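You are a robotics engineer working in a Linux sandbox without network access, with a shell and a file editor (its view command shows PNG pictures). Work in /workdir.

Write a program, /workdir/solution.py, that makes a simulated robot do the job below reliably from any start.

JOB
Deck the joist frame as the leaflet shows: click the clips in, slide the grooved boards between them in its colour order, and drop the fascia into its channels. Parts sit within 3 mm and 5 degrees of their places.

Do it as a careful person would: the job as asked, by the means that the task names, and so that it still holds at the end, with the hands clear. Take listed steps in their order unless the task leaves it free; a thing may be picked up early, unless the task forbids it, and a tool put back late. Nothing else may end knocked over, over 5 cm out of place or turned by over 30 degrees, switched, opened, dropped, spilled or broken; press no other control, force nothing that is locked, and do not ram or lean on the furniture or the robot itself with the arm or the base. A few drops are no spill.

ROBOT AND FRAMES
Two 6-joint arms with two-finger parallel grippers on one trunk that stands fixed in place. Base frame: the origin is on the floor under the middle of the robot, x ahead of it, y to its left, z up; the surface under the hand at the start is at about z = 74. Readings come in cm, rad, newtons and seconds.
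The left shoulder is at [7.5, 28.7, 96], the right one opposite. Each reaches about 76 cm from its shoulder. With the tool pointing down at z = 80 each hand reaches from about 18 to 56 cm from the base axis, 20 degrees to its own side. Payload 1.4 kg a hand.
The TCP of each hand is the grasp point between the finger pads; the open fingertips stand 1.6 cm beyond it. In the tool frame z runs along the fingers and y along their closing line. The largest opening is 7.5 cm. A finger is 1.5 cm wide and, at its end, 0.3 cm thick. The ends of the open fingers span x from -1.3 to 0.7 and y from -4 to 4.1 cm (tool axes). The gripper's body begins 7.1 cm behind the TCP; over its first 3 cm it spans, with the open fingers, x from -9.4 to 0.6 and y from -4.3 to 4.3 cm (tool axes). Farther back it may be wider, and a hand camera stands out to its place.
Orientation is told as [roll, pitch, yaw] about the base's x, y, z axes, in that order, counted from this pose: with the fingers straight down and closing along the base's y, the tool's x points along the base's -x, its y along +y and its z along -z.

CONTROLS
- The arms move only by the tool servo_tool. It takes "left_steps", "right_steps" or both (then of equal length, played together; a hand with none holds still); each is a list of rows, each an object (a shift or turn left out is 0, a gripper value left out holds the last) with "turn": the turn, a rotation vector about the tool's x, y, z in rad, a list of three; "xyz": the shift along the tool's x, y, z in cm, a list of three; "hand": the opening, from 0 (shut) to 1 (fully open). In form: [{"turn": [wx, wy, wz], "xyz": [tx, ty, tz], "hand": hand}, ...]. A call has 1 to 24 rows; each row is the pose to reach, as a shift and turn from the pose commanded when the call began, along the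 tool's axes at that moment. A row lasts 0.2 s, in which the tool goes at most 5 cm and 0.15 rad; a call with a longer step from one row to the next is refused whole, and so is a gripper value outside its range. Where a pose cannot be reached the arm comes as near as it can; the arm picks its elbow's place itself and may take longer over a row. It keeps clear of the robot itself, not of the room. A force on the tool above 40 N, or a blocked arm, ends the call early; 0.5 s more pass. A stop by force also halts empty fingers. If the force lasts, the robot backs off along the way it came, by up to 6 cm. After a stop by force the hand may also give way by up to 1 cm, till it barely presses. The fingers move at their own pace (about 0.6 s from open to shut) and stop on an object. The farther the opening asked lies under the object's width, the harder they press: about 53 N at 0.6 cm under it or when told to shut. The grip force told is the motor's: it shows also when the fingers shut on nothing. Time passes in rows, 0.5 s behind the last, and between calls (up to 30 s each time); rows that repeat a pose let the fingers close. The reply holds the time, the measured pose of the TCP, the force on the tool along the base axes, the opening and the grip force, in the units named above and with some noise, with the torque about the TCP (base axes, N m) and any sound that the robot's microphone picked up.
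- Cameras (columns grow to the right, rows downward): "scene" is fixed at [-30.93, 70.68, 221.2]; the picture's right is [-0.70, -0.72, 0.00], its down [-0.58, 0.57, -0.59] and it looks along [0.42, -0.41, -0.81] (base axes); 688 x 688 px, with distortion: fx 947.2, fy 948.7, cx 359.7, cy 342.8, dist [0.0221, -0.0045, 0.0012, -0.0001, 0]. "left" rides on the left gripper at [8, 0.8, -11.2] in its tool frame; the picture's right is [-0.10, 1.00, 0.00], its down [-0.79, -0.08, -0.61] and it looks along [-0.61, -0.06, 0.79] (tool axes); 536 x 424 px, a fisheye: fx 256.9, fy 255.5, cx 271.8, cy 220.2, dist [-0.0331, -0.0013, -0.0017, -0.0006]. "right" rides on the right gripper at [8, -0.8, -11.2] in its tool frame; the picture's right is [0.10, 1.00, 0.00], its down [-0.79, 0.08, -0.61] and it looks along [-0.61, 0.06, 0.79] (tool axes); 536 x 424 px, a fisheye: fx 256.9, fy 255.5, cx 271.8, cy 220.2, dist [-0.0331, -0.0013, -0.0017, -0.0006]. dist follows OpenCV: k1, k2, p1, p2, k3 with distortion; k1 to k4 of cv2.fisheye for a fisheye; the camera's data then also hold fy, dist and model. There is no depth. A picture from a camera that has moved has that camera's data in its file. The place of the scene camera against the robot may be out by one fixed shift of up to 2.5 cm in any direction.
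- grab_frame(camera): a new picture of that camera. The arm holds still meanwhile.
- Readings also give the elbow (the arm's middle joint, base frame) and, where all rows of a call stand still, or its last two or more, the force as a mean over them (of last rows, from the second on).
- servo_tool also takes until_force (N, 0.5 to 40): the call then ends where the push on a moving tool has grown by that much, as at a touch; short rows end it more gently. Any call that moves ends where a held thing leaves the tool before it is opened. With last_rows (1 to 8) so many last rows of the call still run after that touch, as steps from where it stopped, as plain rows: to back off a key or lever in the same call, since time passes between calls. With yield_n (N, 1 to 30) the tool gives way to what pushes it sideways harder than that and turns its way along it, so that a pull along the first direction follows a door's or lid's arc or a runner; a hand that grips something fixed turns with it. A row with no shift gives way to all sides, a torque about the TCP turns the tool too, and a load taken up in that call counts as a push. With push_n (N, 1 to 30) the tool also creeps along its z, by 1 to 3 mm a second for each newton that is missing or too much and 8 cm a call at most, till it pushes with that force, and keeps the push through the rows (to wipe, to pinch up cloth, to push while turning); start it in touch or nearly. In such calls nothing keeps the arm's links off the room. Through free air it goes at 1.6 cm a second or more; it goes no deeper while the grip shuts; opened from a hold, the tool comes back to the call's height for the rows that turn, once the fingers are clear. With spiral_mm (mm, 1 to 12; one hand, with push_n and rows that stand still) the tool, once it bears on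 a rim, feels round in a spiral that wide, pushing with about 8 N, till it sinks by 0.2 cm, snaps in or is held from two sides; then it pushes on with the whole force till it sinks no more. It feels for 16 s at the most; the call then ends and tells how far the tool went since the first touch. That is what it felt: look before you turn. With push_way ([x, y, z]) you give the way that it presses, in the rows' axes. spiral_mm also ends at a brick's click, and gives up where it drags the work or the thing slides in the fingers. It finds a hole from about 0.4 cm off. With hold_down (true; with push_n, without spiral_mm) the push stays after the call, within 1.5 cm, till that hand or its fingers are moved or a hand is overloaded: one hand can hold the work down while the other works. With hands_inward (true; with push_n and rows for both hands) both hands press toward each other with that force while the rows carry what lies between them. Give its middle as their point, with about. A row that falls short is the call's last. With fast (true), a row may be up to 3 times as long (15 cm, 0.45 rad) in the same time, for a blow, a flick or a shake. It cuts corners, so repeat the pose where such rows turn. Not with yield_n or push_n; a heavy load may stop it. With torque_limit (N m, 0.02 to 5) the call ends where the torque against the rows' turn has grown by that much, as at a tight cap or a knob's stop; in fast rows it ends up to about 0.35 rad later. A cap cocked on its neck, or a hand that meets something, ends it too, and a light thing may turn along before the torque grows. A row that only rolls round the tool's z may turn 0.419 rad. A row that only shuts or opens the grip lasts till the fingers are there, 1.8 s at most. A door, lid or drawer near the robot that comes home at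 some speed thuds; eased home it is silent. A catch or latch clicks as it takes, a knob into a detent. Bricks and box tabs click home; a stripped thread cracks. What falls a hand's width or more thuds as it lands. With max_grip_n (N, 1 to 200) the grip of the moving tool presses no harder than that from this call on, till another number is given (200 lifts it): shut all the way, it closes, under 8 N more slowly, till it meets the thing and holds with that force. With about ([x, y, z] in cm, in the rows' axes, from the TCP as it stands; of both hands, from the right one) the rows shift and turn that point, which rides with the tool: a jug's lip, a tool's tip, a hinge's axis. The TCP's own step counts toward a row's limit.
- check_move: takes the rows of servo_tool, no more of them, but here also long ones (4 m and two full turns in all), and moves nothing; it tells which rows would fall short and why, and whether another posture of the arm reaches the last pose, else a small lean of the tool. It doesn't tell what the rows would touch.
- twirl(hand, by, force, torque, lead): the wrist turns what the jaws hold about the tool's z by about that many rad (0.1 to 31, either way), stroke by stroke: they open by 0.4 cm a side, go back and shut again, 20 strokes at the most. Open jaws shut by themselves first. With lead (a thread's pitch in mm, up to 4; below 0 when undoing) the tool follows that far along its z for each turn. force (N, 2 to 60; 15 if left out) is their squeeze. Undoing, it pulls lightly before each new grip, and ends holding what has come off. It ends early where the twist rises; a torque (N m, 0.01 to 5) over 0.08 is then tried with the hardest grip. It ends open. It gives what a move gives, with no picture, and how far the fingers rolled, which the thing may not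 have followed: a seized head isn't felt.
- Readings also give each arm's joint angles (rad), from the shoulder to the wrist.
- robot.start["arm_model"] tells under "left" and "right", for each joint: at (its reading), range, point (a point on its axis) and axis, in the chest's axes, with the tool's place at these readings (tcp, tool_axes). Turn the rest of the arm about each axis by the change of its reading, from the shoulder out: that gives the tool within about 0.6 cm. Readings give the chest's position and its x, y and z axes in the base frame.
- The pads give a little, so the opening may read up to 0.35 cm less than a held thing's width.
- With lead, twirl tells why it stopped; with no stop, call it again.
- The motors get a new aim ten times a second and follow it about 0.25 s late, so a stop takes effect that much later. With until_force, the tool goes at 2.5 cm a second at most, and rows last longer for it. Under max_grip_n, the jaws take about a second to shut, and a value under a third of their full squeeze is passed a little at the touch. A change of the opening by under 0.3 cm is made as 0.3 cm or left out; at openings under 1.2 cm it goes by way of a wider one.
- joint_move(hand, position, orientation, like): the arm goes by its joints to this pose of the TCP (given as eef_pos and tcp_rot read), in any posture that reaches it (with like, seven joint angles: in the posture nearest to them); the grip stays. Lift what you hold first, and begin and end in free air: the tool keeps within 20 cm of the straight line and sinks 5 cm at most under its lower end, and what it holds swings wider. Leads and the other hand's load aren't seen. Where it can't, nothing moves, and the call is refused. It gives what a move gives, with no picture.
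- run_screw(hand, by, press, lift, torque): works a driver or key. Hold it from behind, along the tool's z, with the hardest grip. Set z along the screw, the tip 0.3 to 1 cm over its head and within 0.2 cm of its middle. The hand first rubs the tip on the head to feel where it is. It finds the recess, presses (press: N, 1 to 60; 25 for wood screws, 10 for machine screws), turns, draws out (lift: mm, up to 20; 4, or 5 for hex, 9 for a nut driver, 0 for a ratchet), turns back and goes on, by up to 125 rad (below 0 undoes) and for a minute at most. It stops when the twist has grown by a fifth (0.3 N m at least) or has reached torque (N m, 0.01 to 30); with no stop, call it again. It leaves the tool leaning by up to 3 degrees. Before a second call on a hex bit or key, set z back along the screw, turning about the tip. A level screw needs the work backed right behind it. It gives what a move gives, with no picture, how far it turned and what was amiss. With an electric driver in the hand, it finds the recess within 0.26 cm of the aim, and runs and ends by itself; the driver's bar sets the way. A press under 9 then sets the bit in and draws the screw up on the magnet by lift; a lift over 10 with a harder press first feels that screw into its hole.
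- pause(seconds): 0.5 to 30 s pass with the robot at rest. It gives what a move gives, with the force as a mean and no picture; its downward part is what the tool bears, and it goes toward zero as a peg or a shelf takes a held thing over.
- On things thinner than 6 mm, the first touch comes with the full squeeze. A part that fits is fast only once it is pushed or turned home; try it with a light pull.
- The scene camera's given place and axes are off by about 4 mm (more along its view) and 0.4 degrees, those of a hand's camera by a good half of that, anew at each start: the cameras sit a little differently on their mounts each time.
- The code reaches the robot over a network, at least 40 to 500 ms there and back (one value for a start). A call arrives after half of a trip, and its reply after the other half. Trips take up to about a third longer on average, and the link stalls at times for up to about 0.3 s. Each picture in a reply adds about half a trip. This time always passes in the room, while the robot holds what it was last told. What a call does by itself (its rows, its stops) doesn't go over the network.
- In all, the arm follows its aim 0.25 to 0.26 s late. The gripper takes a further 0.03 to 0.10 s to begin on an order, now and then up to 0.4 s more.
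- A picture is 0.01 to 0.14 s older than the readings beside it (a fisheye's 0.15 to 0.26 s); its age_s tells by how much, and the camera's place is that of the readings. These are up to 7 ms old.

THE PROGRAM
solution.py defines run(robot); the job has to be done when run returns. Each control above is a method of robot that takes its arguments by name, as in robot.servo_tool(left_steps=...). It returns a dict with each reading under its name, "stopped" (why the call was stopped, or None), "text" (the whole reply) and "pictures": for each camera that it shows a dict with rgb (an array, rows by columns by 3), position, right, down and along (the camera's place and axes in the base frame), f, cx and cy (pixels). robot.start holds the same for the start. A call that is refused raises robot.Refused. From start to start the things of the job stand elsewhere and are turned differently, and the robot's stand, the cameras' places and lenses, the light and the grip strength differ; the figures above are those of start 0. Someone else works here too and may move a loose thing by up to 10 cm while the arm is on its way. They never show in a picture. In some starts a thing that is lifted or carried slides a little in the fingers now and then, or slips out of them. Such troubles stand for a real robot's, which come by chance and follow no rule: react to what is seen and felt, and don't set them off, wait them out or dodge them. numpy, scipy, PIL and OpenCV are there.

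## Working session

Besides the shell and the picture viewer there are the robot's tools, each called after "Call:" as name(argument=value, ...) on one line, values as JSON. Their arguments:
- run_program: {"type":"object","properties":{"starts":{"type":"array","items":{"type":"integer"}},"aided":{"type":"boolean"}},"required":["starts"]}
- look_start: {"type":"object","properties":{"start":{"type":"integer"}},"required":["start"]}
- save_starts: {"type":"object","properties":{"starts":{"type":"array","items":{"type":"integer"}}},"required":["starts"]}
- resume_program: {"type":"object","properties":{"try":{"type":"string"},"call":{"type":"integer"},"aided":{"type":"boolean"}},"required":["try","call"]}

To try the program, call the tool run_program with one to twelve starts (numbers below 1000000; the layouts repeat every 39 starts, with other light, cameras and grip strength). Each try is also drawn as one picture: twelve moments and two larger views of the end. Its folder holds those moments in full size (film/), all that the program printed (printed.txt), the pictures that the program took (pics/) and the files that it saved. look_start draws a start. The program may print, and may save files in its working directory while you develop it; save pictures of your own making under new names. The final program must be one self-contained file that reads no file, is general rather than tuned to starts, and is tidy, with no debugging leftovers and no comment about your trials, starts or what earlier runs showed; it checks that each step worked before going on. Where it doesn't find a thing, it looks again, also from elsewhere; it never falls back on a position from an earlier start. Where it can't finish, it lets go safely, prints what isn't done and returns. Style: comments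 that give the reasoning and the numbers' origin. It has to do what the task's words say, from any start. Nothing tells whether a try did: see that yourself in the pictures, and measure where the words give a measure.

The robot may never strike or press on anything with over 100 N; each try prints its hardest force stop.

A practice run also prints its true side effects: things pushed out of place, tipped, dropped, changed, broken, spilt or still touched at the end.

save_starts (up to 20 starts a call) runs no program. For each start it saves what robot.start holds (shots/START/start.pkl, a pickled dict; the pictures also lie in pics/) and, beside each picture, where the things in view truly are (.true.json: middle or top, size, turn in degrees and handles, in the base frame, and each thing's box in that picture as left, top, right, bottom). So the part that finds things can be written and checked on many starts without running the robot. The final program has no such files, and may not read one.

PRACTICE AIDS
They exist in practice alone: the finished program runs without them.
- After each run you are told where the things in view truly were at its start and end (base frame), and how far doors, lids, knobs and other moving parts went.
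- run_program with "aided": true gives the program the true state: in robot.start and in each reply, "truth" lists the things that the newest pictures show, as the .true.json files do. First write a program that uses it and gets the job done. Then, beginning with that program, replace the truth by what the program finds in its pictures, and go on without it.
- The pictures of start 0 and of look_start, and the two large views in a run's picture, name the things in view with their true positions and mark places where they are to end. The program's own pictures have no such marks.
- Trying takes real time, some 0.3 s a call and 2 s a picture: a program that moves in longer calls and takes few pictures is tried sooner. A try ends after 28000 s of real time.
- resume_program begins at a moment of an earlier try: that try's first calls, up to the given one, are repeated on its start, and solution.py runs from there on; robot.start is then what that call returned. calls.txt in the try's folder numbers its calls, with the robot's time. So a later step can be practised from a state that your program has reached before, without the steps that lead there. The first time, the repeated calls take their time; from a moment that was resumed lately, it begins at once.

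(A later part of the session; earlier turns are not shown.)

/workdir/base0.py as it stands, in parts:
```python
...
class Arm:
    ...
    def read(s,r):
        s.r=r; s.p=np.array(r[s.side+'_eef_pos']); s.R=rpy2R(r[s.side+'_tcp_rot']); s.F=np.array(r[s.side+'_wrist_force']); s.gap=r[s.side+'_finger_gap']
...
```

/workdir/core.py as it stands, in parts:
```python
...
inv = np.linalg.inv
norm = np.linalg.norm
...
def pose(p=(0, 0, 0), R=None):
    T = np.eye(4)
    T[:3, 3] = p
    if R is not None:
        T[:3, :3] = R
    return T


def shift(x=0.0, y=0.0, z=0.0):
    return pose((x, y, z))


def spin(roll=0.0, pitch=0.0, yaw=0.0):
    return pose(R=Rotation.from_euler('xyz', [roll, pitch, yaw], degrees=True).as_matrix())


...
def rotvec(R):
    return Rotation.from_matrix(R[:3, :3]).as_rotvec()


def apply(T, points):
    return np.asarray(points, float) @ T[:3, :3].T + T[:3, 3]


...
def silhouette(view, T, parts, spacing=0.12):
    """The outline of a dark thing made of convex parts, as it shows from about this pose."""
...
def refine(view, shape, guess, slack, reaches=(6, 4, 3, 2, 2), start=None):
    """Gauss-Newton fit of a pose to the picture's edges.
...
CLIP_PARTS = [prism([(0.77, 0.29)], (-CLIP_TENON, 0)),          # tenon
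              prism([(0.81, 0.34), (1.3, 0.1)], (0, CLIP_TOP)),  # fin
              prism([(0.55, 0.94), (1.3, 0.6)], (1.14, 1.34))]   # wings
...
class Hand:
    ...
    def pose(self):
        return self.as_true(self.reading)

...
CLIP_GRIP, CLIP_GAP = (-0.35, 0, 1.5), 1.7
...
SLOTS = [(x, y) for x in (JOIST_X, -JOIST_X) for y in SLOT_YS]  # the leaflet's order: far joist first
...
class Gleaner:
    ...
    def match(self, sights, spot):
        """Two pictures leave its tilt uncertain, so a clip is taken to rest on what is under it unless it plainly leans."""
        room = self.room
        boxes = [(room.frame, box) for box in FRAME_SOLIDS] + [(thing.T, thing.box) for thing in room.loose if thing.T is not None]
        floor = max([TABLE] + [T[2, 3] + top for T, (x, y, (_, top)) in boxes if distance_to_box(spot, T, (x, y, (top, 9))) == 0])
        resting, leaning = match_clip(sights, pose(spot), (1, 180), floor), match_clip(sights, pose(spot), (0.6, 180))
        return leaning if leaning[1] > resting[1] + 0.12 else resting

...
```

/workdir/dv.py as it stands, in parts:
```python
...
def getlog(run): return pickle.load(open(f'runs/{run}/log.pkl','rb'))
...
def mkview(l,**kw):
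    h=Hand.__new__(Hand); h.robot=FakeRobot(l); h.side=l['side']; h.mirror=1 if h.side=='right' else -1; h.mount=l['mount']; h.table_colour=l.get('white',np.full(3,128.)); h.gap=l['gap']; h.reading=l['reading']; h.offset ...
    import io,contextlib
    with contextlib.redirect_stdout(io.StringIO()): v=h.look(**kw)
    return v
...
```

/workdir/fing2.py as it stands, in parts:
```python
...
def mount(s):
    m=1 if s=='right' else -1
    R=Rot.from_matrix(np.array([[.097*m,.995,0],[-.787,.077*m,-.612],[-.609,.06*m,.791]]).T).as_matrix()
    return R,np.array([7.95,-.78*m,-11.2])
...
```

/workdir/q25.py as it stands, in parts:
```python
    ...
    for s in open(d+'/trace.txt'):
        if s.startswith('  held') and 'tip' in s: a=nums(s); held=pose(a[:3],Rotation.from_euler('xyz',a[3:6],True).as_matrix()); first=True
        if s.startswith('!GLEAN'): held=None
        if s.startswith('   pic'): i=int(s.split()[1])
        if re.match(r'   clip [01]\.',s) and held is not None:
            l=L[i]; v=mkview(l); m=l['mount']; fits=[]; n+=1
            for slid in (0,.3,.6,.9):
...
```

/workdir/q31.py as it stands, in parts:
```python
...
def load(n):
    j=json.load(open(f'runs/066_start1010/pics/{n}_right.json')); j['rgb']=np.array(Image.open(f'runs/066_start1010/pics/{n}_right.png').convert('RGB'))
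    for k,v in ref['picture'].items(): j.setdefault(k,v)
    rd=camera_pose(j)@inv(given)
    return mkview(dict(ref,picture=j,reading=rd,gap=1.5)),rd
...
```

```bash
cd /workdir && n=$(grep -n "MARK" runs/068_start271/trace.txt | tail -1 | cut -d: -f1); sed -n "${n},+75p" runs/068_start271/trace.txt | cut -c1-190; echo ------; grep -n -B6 -A4 "force" runs/068_start270/trace.txt | grep -v until_force | grep -B5 -A4 -i "stopped\|above" | cut -c1-260 | head -40
```

```text
MARK clip 5 call 149 t 273.0
HOP (2.5, 1.9) right 30 (-5.0, -9.6)
   l t=276.8 n=13 at [ 27.75  45.05 101.56] lag [-0.25  0.05 -0.44] F [-0.2 -0.3  0.4] gap 1.67/0  
   r t=281.3 n=19 at [50.07 -8.93 83.9 ] lag [-0.18 -0.46 -0.28] F [-0.9 -1.2 -0.1] gap 1.67/0  
   pic 42 right
   clip holder 1.00/134 moved [ 0.11 -0.01 -0.17] [-0.76 -1.05  0.09]
   at [ 48.28 -10.26  76.  ] [0.   0.   2.01] twist [-0.81  0.24 -0.91]
   r t=283.2 n=5 at [50.17 -8.54 80.78] lag [-0.1  -0.71 -0.49] F [-0.4 -0.2  0.9] gap 1.67/0  
   r t=284.4 n=2 at [50.15 -8.35 80.86] lag [-0.04 -0.77 -0.62] F [ 2.7  2.9 -0.5] gap 1.67/0  
   pic 43 right
   clip holder 1.00/126 moved [ 0.14 -0.11  0.08] [ 0.11 -0.05 -0.23]
   at [ 48.42 -10.38  76.  ] [0.   0.   1.78] twist [-0.93  0.28 -0.91]
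   r t=285.9 n=3 at [50.2  -8.16 79.35] lag [-0.07 -0.51 -0.46] F [ 0.8 -0.6  0.8] gap 1.67/0  
   r t=287.0 n=2 at [50.15 -8.34 79.14] lag [-0.15 -0.43 -0.51] F [-0.5  0.3  1.3] gap 1.67/0  
  grasp off [-0.43  0.08  1.45] [-179.74   30.06 -179.87]
   r t=288.5 n=3 at [50.18 -8.34 79.19] lag [-0.12 -0.43 -0.46] F [-0.1 -0.8  0.4] gap 0.56/51  
  held [1.01 0.   3.1 ] [180.   -30.06 180.  ] tip [-0.4  0.   1.5] [180.    30.06 180.  ]
   r t=290.3 n=6 at [49.95 -8.38 81.35] lag [-0.35 -0.47 -1.3 ] F [-0.1 -1.2 -1. ] gap 0.56/51  
   r t=293.5 n=12 at [37.69  5.12 86.24] lag [ 0.   -0.28 -0.45] F [ 0.2 -0.9  0.6] gap 0.56/51  
   pic 44 right
   clip 1.00/49 moved [ 0.03 -0.01 -0.09] [0.01 1.25 0.22]
   frame 0.98/222 offset [ 0.31 -0.49 -0.24] twist [-1.51 -0.76 -1.1 ]
  clip at [ 0.17 -0.42  3.86] [-0.71  1.86  0.46]
   r t=296.6 n=11 at [37.55  5.2  84.26] lag [-0.03 -0.49 -0.1 ] F [ 0.   0.2 -0.4] gap 0.56/51  
   pic 45 right
   clip 0.96/48 moved [ 0.09  0.01 -0.02] [ 0.15 -0.96  0.34]
   frame 0.94/210 offset [ 0.33 -0.53 -0.24] twist [-1.5  -0.75 -0.89]
  clip at [ 0.09 -0.24  1.99] [ 0.12 -1.12  0.57]
   r t=299.7 n=11 at [37.44  5.33 83.6 ] lag [-0.14 -0.58 -0.44] F [ 0.1  0.6 -0.3] gap 0.56/51  
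   pic 46 right
   clip 0.83/48 moved [ 0.03 -0.   -0.02] [ 0.22 -1.07 -0.19]
   frame 0.93/204 offset [ 0.34 -0.54 -0.26] twist [-1.53 -0.81 -0.91]
  clip at [-0.07 -0.11  1.28] [-0.1  -1.05 -0.45]
   r t=303.1 n=12 at [37.65  5.56 84.21] lag [-0.07 -0.44 -0.2 ] F [-0.1  0.2  0.7] gap 0.56/51  
   pic 47 right
   clip 0.96/47 moved [ 0.06  0.   -0.03] [-0.12  0.14  0.15]
   frame 0.96/207 offset [ 0.33 -0.52 -0.25] twist [-1.46 -0.77 -0.91]
  clip at [0.13 0.18 1.87] [0.22 0.06 0.28]
   r t=306.2 n=11 at [37.5   5.49 84.27] lag [-0.08 -0.34  0.06] F [ 0.4 -0.2  0.1] gap 0.56/51  
   pic 48 right
   clip 0.92/48 moved [ 0.02  0.   -0.08] [0.01 1.7  0.27]
   frame 0.96/207 offset [ 0.35 -0.53 -0.27] twist [-1.46 -0.88 -0.97]
  clip at [0.04 0.08 1.82] [0.33 1.64 0.33]
   r t=308.8 n=8 at [37.54  5.42 83.41] lag [-0.06 -0.4   1.15] F [1.1 2.3 8.3] gap 0.56/51  
  clip at [0.1  0.01 0.99] [-0.05  1.03  0.54]
! rim
   r t=310.2 n=4 at [37.51  5.34 83.91] lag [-0.09 -0.48 -0.85] F [-1.   0.1  0.1] gap 0.56/51  
   r t=312.9 n=10 at [37.22  5.45 83.78] lag [-0.24 -0.32 -0.21] F [-0.7 -0.8 -0.2] gap 0.56/51  
   pic 49 right
   clip 0.88/50 moved [-0.   -0.   -0.02] [-0.19 -0.37  0.02]
   frame 0.93/206 offset [ 0.34 -0.52 -0.24] twist [-1.55 -0.88 -0.96]
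  clip at [-0.27 -0.05  1.38] [-0.69 -0.1   0.03]
   r t=316.2 n=12 at [37.57  5.29 84.09] lag [-0.15 -0.53 -0.19] F [-0.1 -2.   0.6] gap 0.56/51  
   pic 50 right
   clip 0.86/50 moved [ 0.04  0.02 -0.01] [0.37 0.55 0.09]
   frame 0.94/208 offset [ 0.33 -0.5  -0.26] twist [-1.42 -0.89 -0.89]
  clip at [ 0.13 -0.15  1.63] [-0.04  0.22  0.39]
   r t=319.6 n=12 at [37.49  5.56 84.05] lag [-0.09 -0.44 -0.24] F [-0.3 -0.1  0.5] gap 0.56/51  
   pic 51 right
   clip 0.88/50 moved [ 0.02 -0.01 -0.01] [-0.16 -0.09  0.09]
   frame 0.95/207 offset [ 0.35 -0.52 -0.24] twist [-1.53 -0.85 -1.  ]
  clip at [0.1  0.08 1.62] [-0.02  0.17  0.44]
   r t=322.9 n=12 at [37.25  5.43 84.08] lag [-0.26 -0.47 -0.25] F [-1.  -0.1 -0.2] gap 0.56/51  
   pic 52 right
   clip 0.86/50 moved [ 0.02  0.   -0.02] [-0.18  0.24  0.09]
   frame 0.93/208 offset [ 0.36 -0.54 -0.24] twist [-1.52 -0.88 -1.  ]
  clip at [-0.14 -0.08  1.6 ] [-0.58  0.56  0.4 ]
   r t=325.2 n=7 at [37.41  5.52 83.42] lag [-0.11 -0.36  0.79] F [0.1 0.3 6.9] gap 0.56/50  
  clip at [0.03 0.04 0.95] [-0.39  0.21  0.41]
! rim
   r t=326.7 n=4 at [37.31  5.3  84.05] lag [-0.21 -0.58 -1.08] F [-0.1 -0.4 -0.7] gap 0.56/51  
   r t=329.6 n=11 at [37.56  5.45 84.08] lag [-0.1  -0.51 -0.3 ] F [-2.8 -5.2 -0.4] gap 0.56/51  
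   pic 53 right
   clip 0.88/50 moved [0.01 0.   0.  ] [-0.01  0.13  0.1 ]
   frame 0.94/207 offset [ 0.3  -0.46 -0.17] twist [-1.33 -0.92 -0.87]
  clip at [0.14 0.19 1.67] [-0.44  0.65  0.48]
------
623-CARRY red board 10.5
624-   l t=528.5 n=20 at [25.43 23.41 79.21] lag [0.05 0.22 0.09] F [ 0.   0.3 -0.7] gap 5.57/50  
625-   l t=529.9 n=4 at [25.38 23.29 77.1 ] lag [0.04 0.33 0.07] F [ 0.4 -0.2 -0.6] gap 5.57/51  
626-   l t=531.7 n=6 at [25.34 23.22 76.1 ] lag [0.   0.26 0.82] F [-3.3  1.4 16.2] gap 5.57/50  
627-  put [-0.03 -0.02 -0.02] [ 0.03 -0.03  0.23]
628:   l t=532.6 n=3 at [25.47 23.14 75.96] lag [0.13 0.18 0.68] F [ 0.7  0.9 -0.8] gap 6.86/0  ['stops so far: 1, the hardest at 40 N', 'stopped in row 1 (left hand): the force on the tool passed its limit at 40 N (the readings are from after the stop); the c
629-   l t=534.6 n=7 at [25.37 23.22 80.68] lag [-0.1   0.08 -0.28] F [-0.7 -0.9 -1.7] gap 6.86/0  ['stops so far: 1, the hardest at 40 N']
630-FETCH red board right 0 (2.2, 180) (np.float64(6.8573875198640595), 0)
631-   l t=539.7 n=22 at [ 28.09  44.91 101.78] lag [ 0.09 -0.09 -0.22] F [-0.4 -1.1 -0.6] gap 6.86/0  ['stops so far: 1, the hardest at 40 N']
632-   r t=545.1 n=24 at [25.85  9.87 82.56] lag [0.49 0.05 0.46] F [ 0.  -1.3  0.5] gap 6.86/0  ['stops so far: 1, the hardest at 40 N']
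```

```bash
cd /workdir && grep -B1 "^! rim" runs/068_start271/trace.txt | grep "clip at" | head -40; grep -n "clip at" -A2 runs/068_start271/trace.txt | grep -B2 "until_force" | grep "clip at"; cat q9.py; python q9.py 068_start271 48 52 56
```

```text
  clip at [0.06 0.08 1.05] [ 0.15 -0.93  0.22]
  clip at [0.1  0.01 0.99] [-0.05  1.03  0.54]
  clip at [0.03 0.04 0.95] [-0.39  0.21  0.41]
  clip at [0.03 0.06 0.91] [-0.04  0.44  0.76]
  clip at [0.21 0.23 0.93] [-0.6  -0.44  0.57]
  clip at [0.16 0.26 0.93] [-0.27 -1.73  0.41]
  clip at [0.13 0.22 0.93] [-0.16 -2.15  0.5 ]
  clip at [ 0.07 -0.02  0.84] [0.05 0.99 0.06]
  clip at [0.11 0.11 0.86] [ 0.06 -0.44  0.07]
  clip at [0.03 0.13 0.87] [ 0.36  1.42 -0.08]
  clip at [0.14 0.13 0.92] [ 0.03 -1.36  0.15]
  clip at [0.11 0.08 0.84] [ 0.27 -0.28  0.19]
  clip at [0.09 0.09 0.88] [ 0.07 -0.48  0.2 ]
  clip at [0.04 0.09 0.83] [-0.14  1.99 -0.01]
  clip at [0.   0.16 0.87] [0.46 0.33 0.02]
  clip at [-0.02  0.16  0.8 ] [0.08 1.65 0.1 ]
  clip at [0.1  0.12 0.88] [ 0.14 -2.    0.13]
  clip at [0.08 0.19 0.86] [0.44 0.1  0.03]
  clip at [0.22 0.22 0.82] [0.43 0.23 0.23]
  clip at [0.06 0.16 0.91] [-0.46 -1.46  0.27]
  clip at [0.26 0.27 0.9 ] [ 0.05 -1.45  0.33]
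  clip at [0.09 0.11 0.84] [-0.1  -0.29  0.46]
  clip at [0.09 0.1  0.85] [ 0.18 -1.41  0.43]
  clip at [0.19 0.1  0.86] [ 0.22 -0.09 -0.33]
  clip at [0.25 0.11 0.86] [ 0.57  1.19 -0.28]
  clip at [0.17 0.2  0.87] [0.1  0.46 0.73]
  clip at [-0.14  0.22  0.94] [ 0.25 -0.78  0.4 ]
  clip at [0.   0.22 0.86] [ 0.63  0.65 -0.16]
  clip at [0.1  0.25 0.95] [ 0.11 -1.5   0.15]
  clip at [ 0.04 -0.21  0.99] [-0.2  -3.23  0.17]
  clip at [0.2  0.27 0.85] [0.59 1.1  0.1 ]
  clip at [0.12 0.04 0.87] [-0.14 -0.25 -0.07]
  clip at [0.03 0.19 0.8 ] [-0.01  0.88  0.25]
  clip at [-0.01  0.15  0.83] [-0.03  0.17  0.35]
  clip at [0.12 0.18 0.92] [ 0.23 -0.71  0.02]
  clip at [0.19 0.15 0.85] [ 0.52 -0.29 -0.2 ]
  clip at [0.21 0.14 0.83] [0.37 0.14 0.03]
87:  clip at [ 0.14 -0.07  0.13] [-0.21 -1.23  0.02]
133:  clip at [0.13 0.01 0.06] [-0.41 -0.34 -0.14]
171:  clip at [ 0.06 -0.01  0.19] [-0.02 -0.97  0.09]
202:  clip at [0.04 0.   0.2 ] [-0.14  1.35  0.28]
277:  clip at [-0.15 -0.    0.11] [ 0.19 -1.27 -0.12]
322:  clip at [ 0.07 -0.02  0.1 ] [ 0.14 -3.22  0.15]
from dv import *
import sys
L=getlog(sys.argv[1]); ims=[]
for i in map(int,sys.argv[2:]):
    l=L[i]; v=mkview(l); ims.append(overlay(v,[],(20,0,516,424),1.5,mask=False,label=i))
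sheet(ims,min(3,len(ims)) if len(ims)!=4 else 2,'v/a.png')
```

View /workdir/v/a.png

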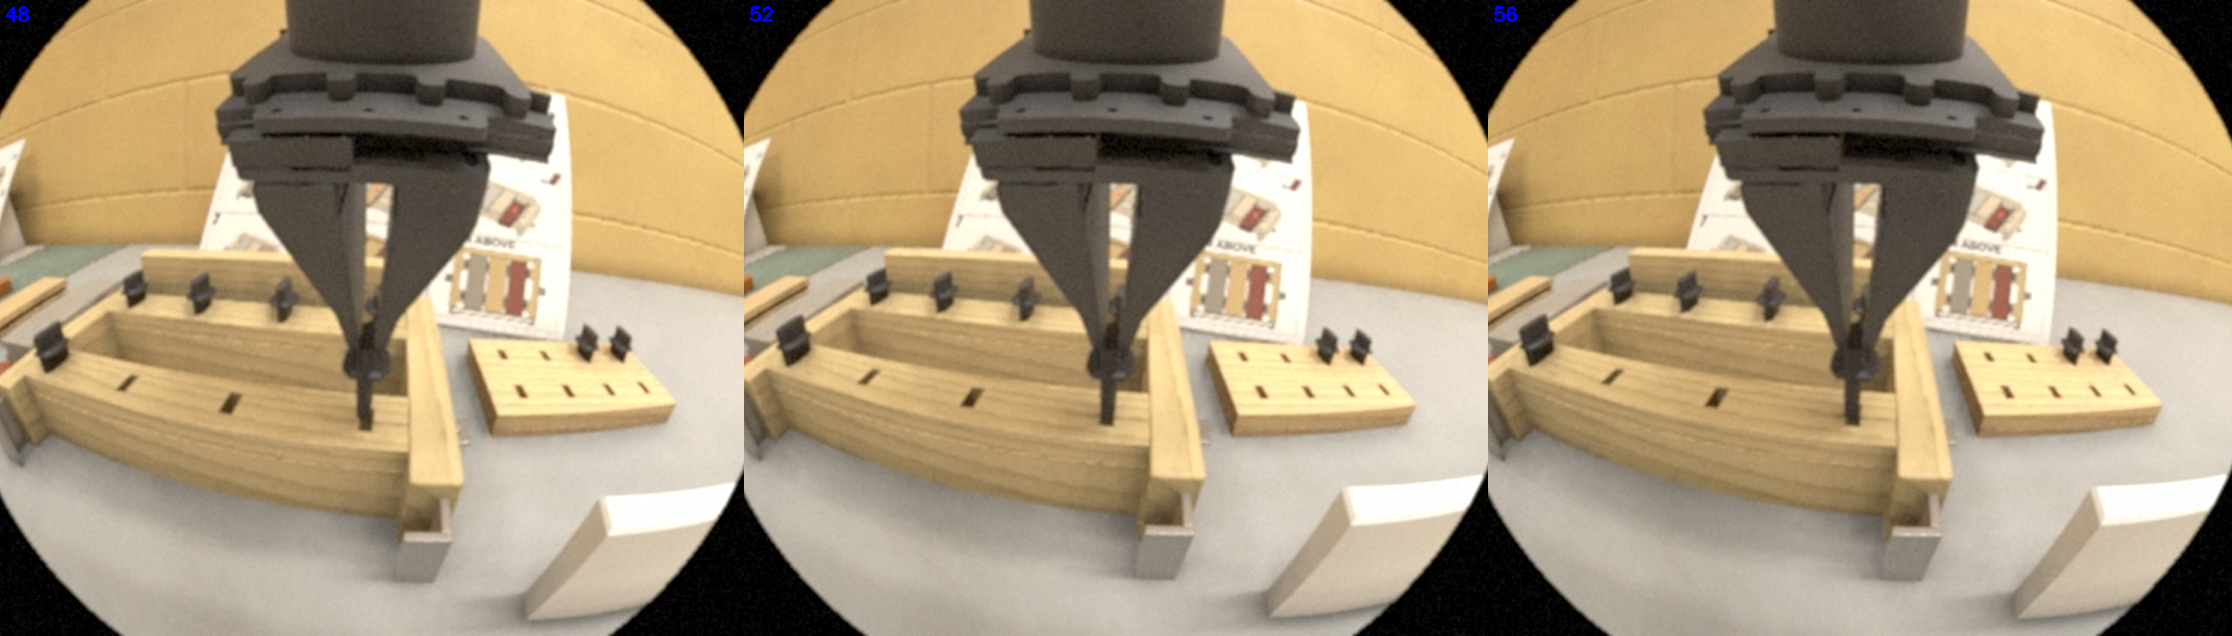

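```bash
cd /workdir && cat > q32.py <<'EOF'
from dv import *
import sys,re
run=sys.argv[1]
L=getlog(run); tr=open(f'runs/{run}/trace.txt').read().split('\n')
fx,fy=float(sys.argv[2]),float(sys.argv[3])
for n,line in enumerate(tr):
    m=re.match(r'\s+pic (\d+) ',line)
    if m and 'clip at' in tr[n+3]:
        i=int(m[1])
        if i>int(sys.argv[4]): break
        t=L[i]['truth']
        clips=[c for c in t if 'deck clip' in c['name'] and c['middle'][2]>80.2]
        if clips:
            c=np.array(clips[0]['middle'])-(fx,fy,79+0.625)
            s=min(SLOTS,key=lambda s:norm(c[:2]-s))
            print(i,s,'true',c-(*s,0),tr[n+3][:32],tr[n+2][:20],tr[n+1][:16])
EOF
python - <<'EOF'
from dv import *
L=getlog('068_start271'); print([c for c in L[48]['truth'] if 'deck clip' in c['name']][:7])
EOF
python q32.py 068_start271 43.2 15.0 62
```

```text
[{'name': 'black deck clip', 'centre': [48.2, 24.6, 79.6], 'size': [1.9, 2.6, 3.7], 'yaw': -90.0, 'tilt': 0, 'foot_top_z': [77.8, 81.5]}, {'name': 'black deck clip', 'centre': [48.2, 11.8, 79.6], 'size': [1.9, 2.6, 3.7], 'yaw': -90.0, 'tilt': 0, 'foot_top_z': [77.8, 81.5]}, {'name': 'black deck clip', 'centre': [48.2, 5.4, 79.6], 'size': [1.9, 2.6, 3.7], 'yaw': -90.0, 'tilt': 0, 'foot_top_z': [77.8, 81.5]}, {'name': 'black deck clip', 'centre': [38.2, 24.6, 79.6], 'size': [1.9, 2.6, 3.7], 'yaw': -90.0, 'tilt': 0, 'foot_top_z': [77.8, 81.5]}, {'name': 'black deck clip', 'centre': [48.2, 18.2, 79.6], 'size': [1.9, 2.6, 3.7], 'yaw': -90.0, 'tilt': 0, 'foot_top_z': [77.8, 81.5]}, {'name': 'black deck clip', 'centre': [37.9, 5.5, 81.6], 'size': [1.9, 2.6, 3.7], 'yaw': -90.0, 'tilt': 1, 'foot_top_z': [79.7, 83.4]}, {'name': 'black deck clip', 'centre': [50.6, -12.0, 76.6], 'size': [1.9, 2.6, 3.7], 'yaw': -88.0, 'tilt': 0, 'foot_top_z':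 [74.8, 78.4]}]Traceback (most recent call last):
  File "/workdir/q32.py", line 12, in <module>
    clips=[c for c in t if 'deck clip' in c['name'] and c['middle'][2]>80.2]
                                                        ~^^^^^^^^^^
KeyError: 'middle'
```

```bash
cd /workdir && sed -i "s/'middle'/'centre'/g" q32.py && python q32.py 068_start271 43.2 15.0 64 | cut -c1-150
```

```text
6 (5.0, 9.6) true [ 0.1  -0.2   5.17]   clip at [ 0.27 -0.19  5.21] [     frame 0.95/196 of    clip 0.96/49 
7 (5.0, 9.6) true [-0.1   0.3   1.58]   clip at [0.01 0.26 1.57] [-0.3    frame 0.97/188 of    clip 0.87/47 
8 (5.0, 9.6) true [-0.1   0.    1.58]   clip at [ 0.04 -0.05  1.56] [-    frame 0.95/190 of    clip 0.85/47 
11 (5.0, 3.2) true [-0.6  -0.2   4.67]   clip at [-0.52 -0.25  4.72] [     frame 0.92/211 of    clip 0.96/48 
12 (5.0, 3.2) true [0.2  0.3  1.67]   clip at [0.34 0.22 1.68] [-0.4    frame 0.93/189 of    clip 0.91/47 
13 (5.0, 3.2) true [-0.4  -0.    1.67]   clip at [-0.33 -0.01  1.64] [-    frame 0.88/207 of    clip 0.83/48 
14 (5.0, 3.2) true [ 0.   -0.    1.67]   clip at [ 0.14 -0.02  1.68] [-    frame 0.91/195 of    clip 0.91/47 
15 (5.0, 3.2) true [-0.1   0.2   1.58]   clip at [0.03 0.16 1.57] [-0.3    frame 0.91/197 of    clip 0.85/47 
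18 (5.0, -3.2) true [-0.6  -0.2   4.58]   clip at [-0.61 -0.21  4.76] [     frame 0.97/189 of    clip 0.98/45 
19 (5.0, -3.2) true [0.2  0.3  1.28]   clip at [0.19 0.29 1.39] [-0.2    frame 0.96/166 of    clip 0.80/45 
20 (5.0, -3.2) true [0.   0.   1.67]   clip at [ 0.06 -0.    1.79] [-    frame 0.94/170 of    clip 0.89/44 
23 (5.0, -9.6) true [ 0.3  -0.8   4.38]   clip at [ 0.39 -0.8   4.52] [-    frame 0.98/150 of    clip 1.00/48 
24 (5.0, -9.6) true [-0.1   0.1   1.38]   clip at [-0.02  0.03  1.4 ] [-    frame 0.91/146 of    clip 0.76/49 
27 (-5.0, -9.6) true [-0.2  -0.4   4.08]   clip at [-0.19 -0.42  4.12] [-    frame 0.97/240 of    clip 0.96/49 
28 (-5.0, -9.6) true [-0.1   0.    1.47]   clip at [0.03 0.01 1.56] [-0.1    frame 0.94/228 of    clip 0.86/49 
31 (-5.0, 9.6) true [-0.2   0.7   4.58]   clip at [-0.2   0.76  4.59] [1    frame 0.91/234 of    clip 0.89/45 
32 (-5.0, 9.6) true [-0.1   0.    1.47]   clip at [-0.25  0.04  1.45] [-    frame 0.91/223 of    clip 0.93/46 
33 (-5.0, 9.6) true [0.   0.   1.88]   clip at [0.02 0.05 1.84] [ 0.1    frame 0.90/228 of    clip 0.91/45 
34 (-5.0, 9.6) true [0.   0.   1.67]   clip at [-0.04  0.02  1.61] [     frame 0.90/228 of    clip 0.87/45 
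37 (-5.0, 9.6) true [-0.9  -0.1   3.58]   clip at [-0.74 -0.09  3.5 ] [     frame 0.92/231 of    clip 0.96/46 
38 (-5.0, 9.6) true [0.   0.1  2.08]   clip at [0.09 0.1  2.03] [-0.2    frame 0.91/227 of    clip 0.96/46 
39 (-5.0, 9.6) true [-0.1   0.2   1.97]   clip at [0.04 0.18 1.96] [-0.5    frame 0.92/224 of    clip 0.93/45 
40 (-5.0, 9.6) true [-0.1  -0.1   1.38]   clip at [-0.08 -0.12  1.29] [-    frame 0.91/220 of    clip 0.80/45 
41 (-5.0, 9.6) true [-0.2   0.    1.88]   clip at [-0.05  0.06  1.81] [-    frame 0.92/227 of    clip 0.98/47 
44 (-5.0, -9.6) true [ 0.1  -0.4   3.88]   clip at [ 0.17 -0.42  3.86] [-    frame 0.98/222 of    clip 1.00/49 
45 (-5.0, -9.6) true [-0.1  -0.2   1.97]   clip at [ 0.09 -0.24  1.99] [     frame 0.94/210 of    clip 0.96/48 
46 (-5.0, -9.6) true [-0.3  -0.1   1.28]   clip at [-0.07 -0.11  1.28] [-    frame 0.93/204 of    clip 0.83/48 
47 (-5.0, -9.6) true [-0.2   0.2   1.97]   clip at [0.13 0.18 1.87] [0.22    frame 0.96/207 of    clip 0.96/47 
48 (-5.0, -9.6) true [-0.3   0.1   1.97]   clip at [0.04 0.08 1.82] [0.33    frame 0.96/207 of    clip 0.92/48 
49 (-5.0, -9.6) true [-0.5   0.    1.47]   clip at [-0.27 -0.05  1.38] [-    frame 0.93/206 of    clip 0.88/50 
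50 (-5.0, -9.6) true [-0.1  -0.1   1.78]   clip at [ 0.13 -0.15  1.63] [-    frame 0.94/208 of    clip 0.86/50 
51 (-5.0, -9.6) true [-0.2   0.1   1.78]   clip at [0.1  0.08 1.62] [-0.0    frame 0.95/207 of    clip 0.88/50 
52 (-5.0, -9.6) true [-0.5   0.    1.78]   clip at [-0.14 -0.08  1.6 ] [-    frame 0.93/208 of    clip 0.86/50 
53 (-5.0, -9.6) true [-0.2   0.1   1.78]   clip at [0.14 0.19 1.67] [-0.4    frame 0.94/207 of    clip 0.88/50 
54 (-5.0, -9.6) true [-0.4  -0.1   1.78]   clip at [-0.01  0.    1.55] [-    frame 0.92/208 of    clip 0.84/51 
55 (-5.0, -9.6) true [-0.4  -0.2   2.08]   clip at [ 0.05 -0.21  1.85] [-    frame 0.94/209 of    clip 0.96/51 
56 (-5.0, -9.6) true [-0.3   0.1   1.67]   clip at [0.09 0.02 1.47] [-0.7    frame 0.95/205 of    clip 0.75/51 
57 (-5.0, -9.6) true [-0.3   0.1   1.97]   clip at [0.14 0.33 1.77] [-0.6    frame 0.95/208 of    clip 0.90/50 
58 (-5.0, -9.6) true [-0.5  -0.3   2.08]   clip at [ 0.03 -0.01  1.88] [-    frame 0.96/208 of    clip 0.92/51 
59 (-5.0, -9.6) true [-0.7  -0.2   1.47]   clip at [ 0.01 -0.02  1.27] [-    frame 0.92/204 of    clip 0.72/50 
60 (-5.0, -9.6) true [-1.   -0.2   3.88]   clip at [-0.5  -0.19  3.59] [-    frame 0.99/218 of    clip 0.98/49 
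61 (-5.0, -9.6) true [-0.3  -0.1   2.47]   clip at [ 0.26 -0.12  2.2 ] [     frame 0.96/212 of    clip 0.92/49 
62 (-5.0, -9.6) true [-0.4   0.    2.08]   clip at [ 0.07 -0.02  1.79] [0    frame 0.94/207 of    clip 0.90/50 
63 (-5.0, -9.6) true [-0.6  -0.1   1.88]   clip at [-0.12 -0.12  1.57] [0    frame 0.92/209 of    clip 0.82/49 
64 (-5.0, -9.6) true [-0.4   0.1   1.97]   clip at [-0.01  0.06  1.72] [-    frame 0.92/207 of    clip 0.86/50 
```

```bash
cd /workdir && cat > q33.py <<'EOF'
from dv import *
import sys,re,glob,os
from multiprocessing import Pool
def nums(s): return np.array([float(x) for x in re.findall(r'-?\d+\.\d*',s)])
def one(run):
    try: L=pickle.load(open(run+'/log.pkl','rb'))
    except Exception: return []
    tr=open(run+'/trace.txt').read().split('\n'); out=[]
    fr=[l for l in tr if l.startswith('frame [')]
    if not fr: return []
    f=nums(fr[0]); fx=round((f[0]-43.2)/5)*5+43.22; fy=round(f[1]/5)*5
    k=None
    for n,line in enumerate(tr[:-4]):
        if line.startswith('  held'): k=0; cum=np.zeros(6); held=nums(line)[:6]
        m=re.match(r'\s+pic (\d+) ',line)
        if m and k is not None and tr[n+1].startswith('   clip ') and 'moved' in tr[n+1] and 'holder' not in tr[n+1]:
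            mv=nums(tr[n+1]); cum=cum+mv[1:7]*(mv[0]>0.6); k+=1
            if 'clip at' not in tr[n+3]: continue
            i=int(m[1]); t=L[i].get('truth')
            if not t: continue
            clips=[c for c in t if 'deck clip' in c['name'] and c['centre'][2]>80.3]
            if len(clips)!=1: continue
            c=np.array(clips[0]['centre'])-(fx,fy,79.625); s=min(SLOTS,key=lambda s:norm(c[:2]-s)); c=c-(*s,0)
            b=nums(tr[n+3])
            if norm(b[:3]-c)>1.5: continue
            # true origin from true centre, by the believed turn
            c=c-np.array([np.radians(b[4]),-np.radians(b[3]),0])*0.625
            out.append((run,i,k,*(b[:3]-c),*cum,b[2],s[0],s[1],mv[0],L[i]['side']=='right',held[4]))
    return out
runs=[r for r in sorted(glob.glob('runs/0[5-6][0-9]_start*')) if os.path.exists(r+'/trace.txt') and int(r[5:8])>=57]
with Pool(6) as p: rows=sum(p.map(one,runs),[])
pickle.dump(rows,open('drift.pkl','wb'))
A=np.array([r[2:] for r in rows],float); print(len(runs),A.shape)
low=A[A[:,10]<2.6]
for k in range(1,12):
    a=A[A[:,0]==k]
    if len(a): print(k,len(a),'err',a[:,1:4].mean(0),a[:,1:4].std(0),'cum',a[:,[4,6]].mean(0),a[:,[4,6]].std(0),'err-cum x',round((a[:,1]-a[:,4]).mean(),2),round((a[:,1]-a[:,4]).std(),2))
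print(np.polyfit(low[:,4],low[:,1],1))
EOF
nproc; python q33.py
```

```text
2
80 (1713, 16)
1 430 err [ 0.07 -0.01  0.07] [0.08 0.04 0.15] cum [0.11 0.06] [0.05 0.05] err-cum x -0.03 0.09
2 418 err [ 0.08 -0.01  0.03] [0.08 0.04 0.15] cum [0.11 0.02] [0.07 0.06] err-cum x -0.03 0.09
3 322 err [ 0.1  -0.    0.01] [0.09 0.04 0.17] cum [0.13 0.01] [0.08 0.06] err-cum x -0.04 0.1
4 190 err [ 0.1  -0.   -0.01] [0.1  0.05 0.17] cum [ 0.14 -0.01] [0.1  0.07] err-cum x -0.04 0.11
5 124 err [ 0.11  0.   -0.  ] [0.09 0.06 0.14] cum [ 0.16 -0.02] [0.11 0.08] err-cum x -0.05 0.11
6 41 err [0.12 0.04 0.  ] [0.16 0.11 0.14] cum [ 0.14 -0.02] [0.16 0.11] err-cum x -0.03 0.18
7 26 err [ 0.14  0.09 -0.  ] [0.21 0.12 0.17] cum [ 0.15 -0.04] [0.14 0.09] err-cum x -0.02 0.14
8 19 err [0.14 0.12 0.  ] [0.24 0.11 0.19] cum [ 0.16 -0.05] [0.15 0.09] err-cum x -0.02 0.15
9 11 err [0.18 0.14 0.  ] [0.29 0.1  0.25] cum [ 0.17 -0.05] [0.15 0.11] err-cum x 0.01 0.16
10 8 err [0.12 0.13 0.03] [0.28 0.08 0.28] cum [ 0.16 -0.07] [0.16 0.11] err-cum x -0.04 0.14
11 6 err [ 0.07 -0.01 -0.  ] [0.25 0.09 0.32] cum [ 0.12 -0.09] [0.18 0.14] err-cum x -0.04 0.1
[ 0.95 -0.02]
```

```bash
cd /workdir && grep -n "def show" -A4 src/*.py | head; cat > q34.py <<'EOF'
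from dv import *
import sys,re,glob,os,collections
from multiprocessing import Pool
def nums(s): return np.array([float(x) for x in re.findall(r'-?\d+\.\d*',s)])
rows=pickle.load(open('drift.pkl','rb')); E={(r[0],r[1]):r for r in rows}
def step(view,mount,held):
    guesses=[inv(mount)@held@shift(z=-s) for s in (0,0.4,0.8)]
    fits=[refine(view,silhouette(view,T,CLIP_PARTS),T,(0.12,0.03,0.12,0.5,2,0.5),(5,3,2,2)) for T in guesses]
    fit=max(fits,key=lambda f:f.share+0.1*(f is fits[0]))
    return mount@fit.T if fit.share>0.6 else held
def tie(T,anchor,mount,g):
    ray=apply(T,np.array(CLIP_GRIP))-mount[:3,3]
    crept=(apply(inv(anchor)@T,np.array(CLIP_GRIP))-CLIP_GRIP)[0]
    return pose(-ray*g*crept/(ray@anchor[:3,0]))@T
def one(run):
    L=pickle.load(open(run+'/log.pkl','rb')); tr=open(run+'/trace.txt').read().split('\n'); out=[]; anchor=None
    for n,line in enumerate(tr[:-4]):
        if line.startswith('  held'):
            h=nums(line); anchor=shift(h[0],0,h[2])@spin(pitch=0)
            anchor=pose(h[:3],Rotation.from_euler('xyz',h[3:6],degrees=True).as_matrix()); old=anchor; new=anchor
        if line.startswith('GLEAN') or 'slipped' in line: anchor=None
        m=re.match(r'\s+pic (\d+) ',line)
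        if m and anchor is not None and tr[n+1].startswith('   clip ') and 'moved' in tr[n+1] and 'holder' not in tr[n+1]:
            i=int(m[1]); l=L[i]; v=mkview(l); mt=l['mount']
            old=step(v,mt,old); free=step(v,mt,anchor); new=tie(step(v,mt,new),anchor,mt,0.7)
            if (run,i) in E:
                r=E[run,i]; e=np.array(r[3:6])
                tip=np.array([0,0,-1.2])
                ds=[(inv(old)@T)[:3,3] for T in (old,free,new,anchor)]
                out.append((r[2],r[12],*[ (e+d)[0] for d in ds],*[(e+d)[2] for d in ds],*[np.degrees(rotvec(inv(anchor)@T))[1] for T in (old,free,new)]))
    return out
runs=sorted({r[0] for r in rows})[-30:]
with Pool(2) as p: A=np.array(sum(p.map(one,runs),[]))
pickle.dump(A,open('drift2.pkl','wb'))
A=A[A[:,1]<2.6]; print(A.shape)
print('x mean',A[:,2:6].mean(0),'std',A[:,2:6].std(0),'rms',np.sqrt((A[:,2:6]**2).mean(0)))
print('x q',np.quantile(A[:,2:6],[0.01,0.05,0.5,0.95,0.99],axis=0))
print('z mean',A[:,6:10].mean(0),'std',A[:,6:10].std(0)); print('pitch',A[:,10:].mean(0),A[:,10:].std(0))
EOF
time python q34.py
```

```text
src/10_geom.py:99:def show(T):  #DBG
src/10_geom.py-100-    return f"{T[:3, 3]} {Rotation.from_matrix(T[:3, :3]).as_euler('xyz', degrees=True)}"  #DBG
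src/10_geom.py-101-
src/10_geom.py-102-
--
src/20_vision.py:60:    def shows(self, points):
src/20_vision.py-61-        """Which of these points (camera frame) are in sight."""
src/20_vision.py-62-        seen = self.sees(self.project(points))
src/20_vision.py-63-        for T, boxes in self.blocks:
src/20_vision.py-64-            seen &= ~behind(apply(inv(T), points), inv(T)[:3, 3], boxes)
(567, 13)
x mean [ 0.18  0.05  0.01 -0.01] std [0.17 0.08 0.08 0.08] rms [0.25 0.1  0.08 0.09]
x q [[-0.05 -0.17 -0.18 -0.2 ]
 [ 0.01 -0.07 -0.11 -0.14]
 [ 0.13  0.05  0.   -0.02]
 [ 0.57  0.19  0.15  0.13]
 [ 0.68  0.28  0.23  0.22]]
z mean [-0.03  0.05  0.09  0.04] std [0.12 0.06 0.06 0.07]
pitch [-0.04  0.14 -0.28] [1.73 1.55 1.76]
real	0m24.908s
user	0m43.640s
sys	0m0.756s
```

```bash
cd /workdir && cat > q35.py <<'EOF'
import pickle,re,numpy as np
np.set_printoptions(precision=2,suppress=True,linewidth=150)
def nums(s): return np.array([float(x) for x in re.findall(r'-?\d+\.\d*',s)])
rows=pickle.load(open('drift.pkl','rb')); E={(r[0],r[1]):r for r in rows}; out=[]
for run in sorted({r[0] for r in rows}):
    tr=open(run+'/trace.txt').read().split('\n')
    for n,line in enumerate(tr[:-7]):
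        m=re.match(r'\s+pic (\d+) ',line)
        if m and (run,int(m[1])) in E and 'clip at' in tr[n+3] and 'clip at' in tr[n+5]:
            e=np.array(E[run,int(m[1])][3:6]); a=nums(tr[n+3]); b=nums(tr[n+5])
            out.append((*(a[:2]-e[:2]),*(b[:2]-e[:2]),b[2],'rim' not in tr[n+6],*a[:2],*e[:2],a[4]))
A=np.array(out,float); print(A.shape,A[:,5].mean())
# aim offsets are folded in: 'clip at' is from the aimed-off place
xs=np.arange(-0.45,0.46,0.1)
for name,c,o in (('x',0,1),('y',1,0)):
    print(name,[(round(x+.05,1),int(m.sum()),round(A[m,5].mean(),2)) for x in xs for m in [(A[:,c]>x)&(A[:,c]<=x+0.1)&(abs(A[:,o])<0.15)] if m.sum()])
print('swerve',(A[:,2:4]-A[:,:2])[A[:,5]==0].mean(0),(A[:,2:4]-A[:,:2])[A[:,5]==0].std(0))
print('rim z',np.quantile(A[A[:,5]==0,4],[.05,.25,.5,.75,.95]),'in z',np.quantile(A[A[:,5]==1,4],[.05,.5,.95]))
EOF
python q35.py
```

```text
(538, 11) 0.7769516728624535
x [(np.float64(-0.4), 5, np.float64(0.2)), (np.float64(-0.3), 19, np.float64(0.74)), (np.float64(-0.2), 60, np.float64(0.78)), (np.float64(-0.1), 187, np.float64(0.93)), (np.float64(0.0), 157, np.float64(0.9)), (np.float64(0.1), 36, np.float64(0.53)), (np.float64(0.2), 17, np.float64(0.29)), (np.float64(0.3), 1, np.float64(1.0)), (np.float64(0.4), 1, np.float64(0.0))]
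y [(np.float64(-0.3), 1, np.float64(1.0)), (np.float64(-0.2), 2, np.float64(1.0)), (np.float64(-0.1), 75, np.float64(0.84)), (np.float64(0.0), 225, np.float64(0.89)), (np.float64(0.1), 80, np.float64(0.89)), (np.float64(0.2), 9, np.float64(0.67)), (np.float64(0.3), 1, np.float64(0.0))]
swerve [0.11 0.08] [0.14 0.12]
rim z [0.83 0.91 0.98 1.1  1.22] in z [0.06 0.16 0.39]
```

```bash
cd /workdir && python - <<'EOF'
s=open('q35.py').read()
s=s.replace("    for n,line in enumerate(tr[:-7]):\n","    first=True\n    for n,line in enumerate(tr[:-7]):\n        if line.startswith('  held'): first=True\n        if line.startswith('! rim'): first=False\n").replace("        if m and (run","        if first and m and (run").replace("np.arange(-0.45,0.46,0.1)","np.arange(-0.36,0.36,0.06)").replace("x+.05,1","x+.03,2").replace("x+0.1)","x+0.06)").replace("round(x+.03,2)","float(round(x+.03,2))").replace("round(A[m,5].mean(),2)","float(round(A[m,5].mean(),2))")
open('q35.py','w').write(s)
EOF
python q35.py
```

```text
(420, 11) 0.8714285714285714
x [(-0.33, 15, 0.73), (-0.27, 3, 0.67), (-0.21, 47, 0.81), (-0.15, 99, 0.95), (-0.09, 77, 0.92), (-0.03, 128, 0.92), (0.03, 7, 1.0), (0.09, 22, 0.59), (0.15, 2, 0.5), (0.21, 4, 0.5), (0.27, 1, 1.0)]
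y [(-0.21, 2, 1.0), (-0.09, 62, 0.87), (-0.03, 129, 0.9), (0.03, 72, 0.92), (0.09, 66, 0.95), (0.21, 7, 0.71), (0.33, 1, 0.0)]
swerve [0.1  0.06] [0.17 0.13]
rim z [0.97 1.01 1.08 1.16 1.22] in z [0.06 0.16 0.39]
```

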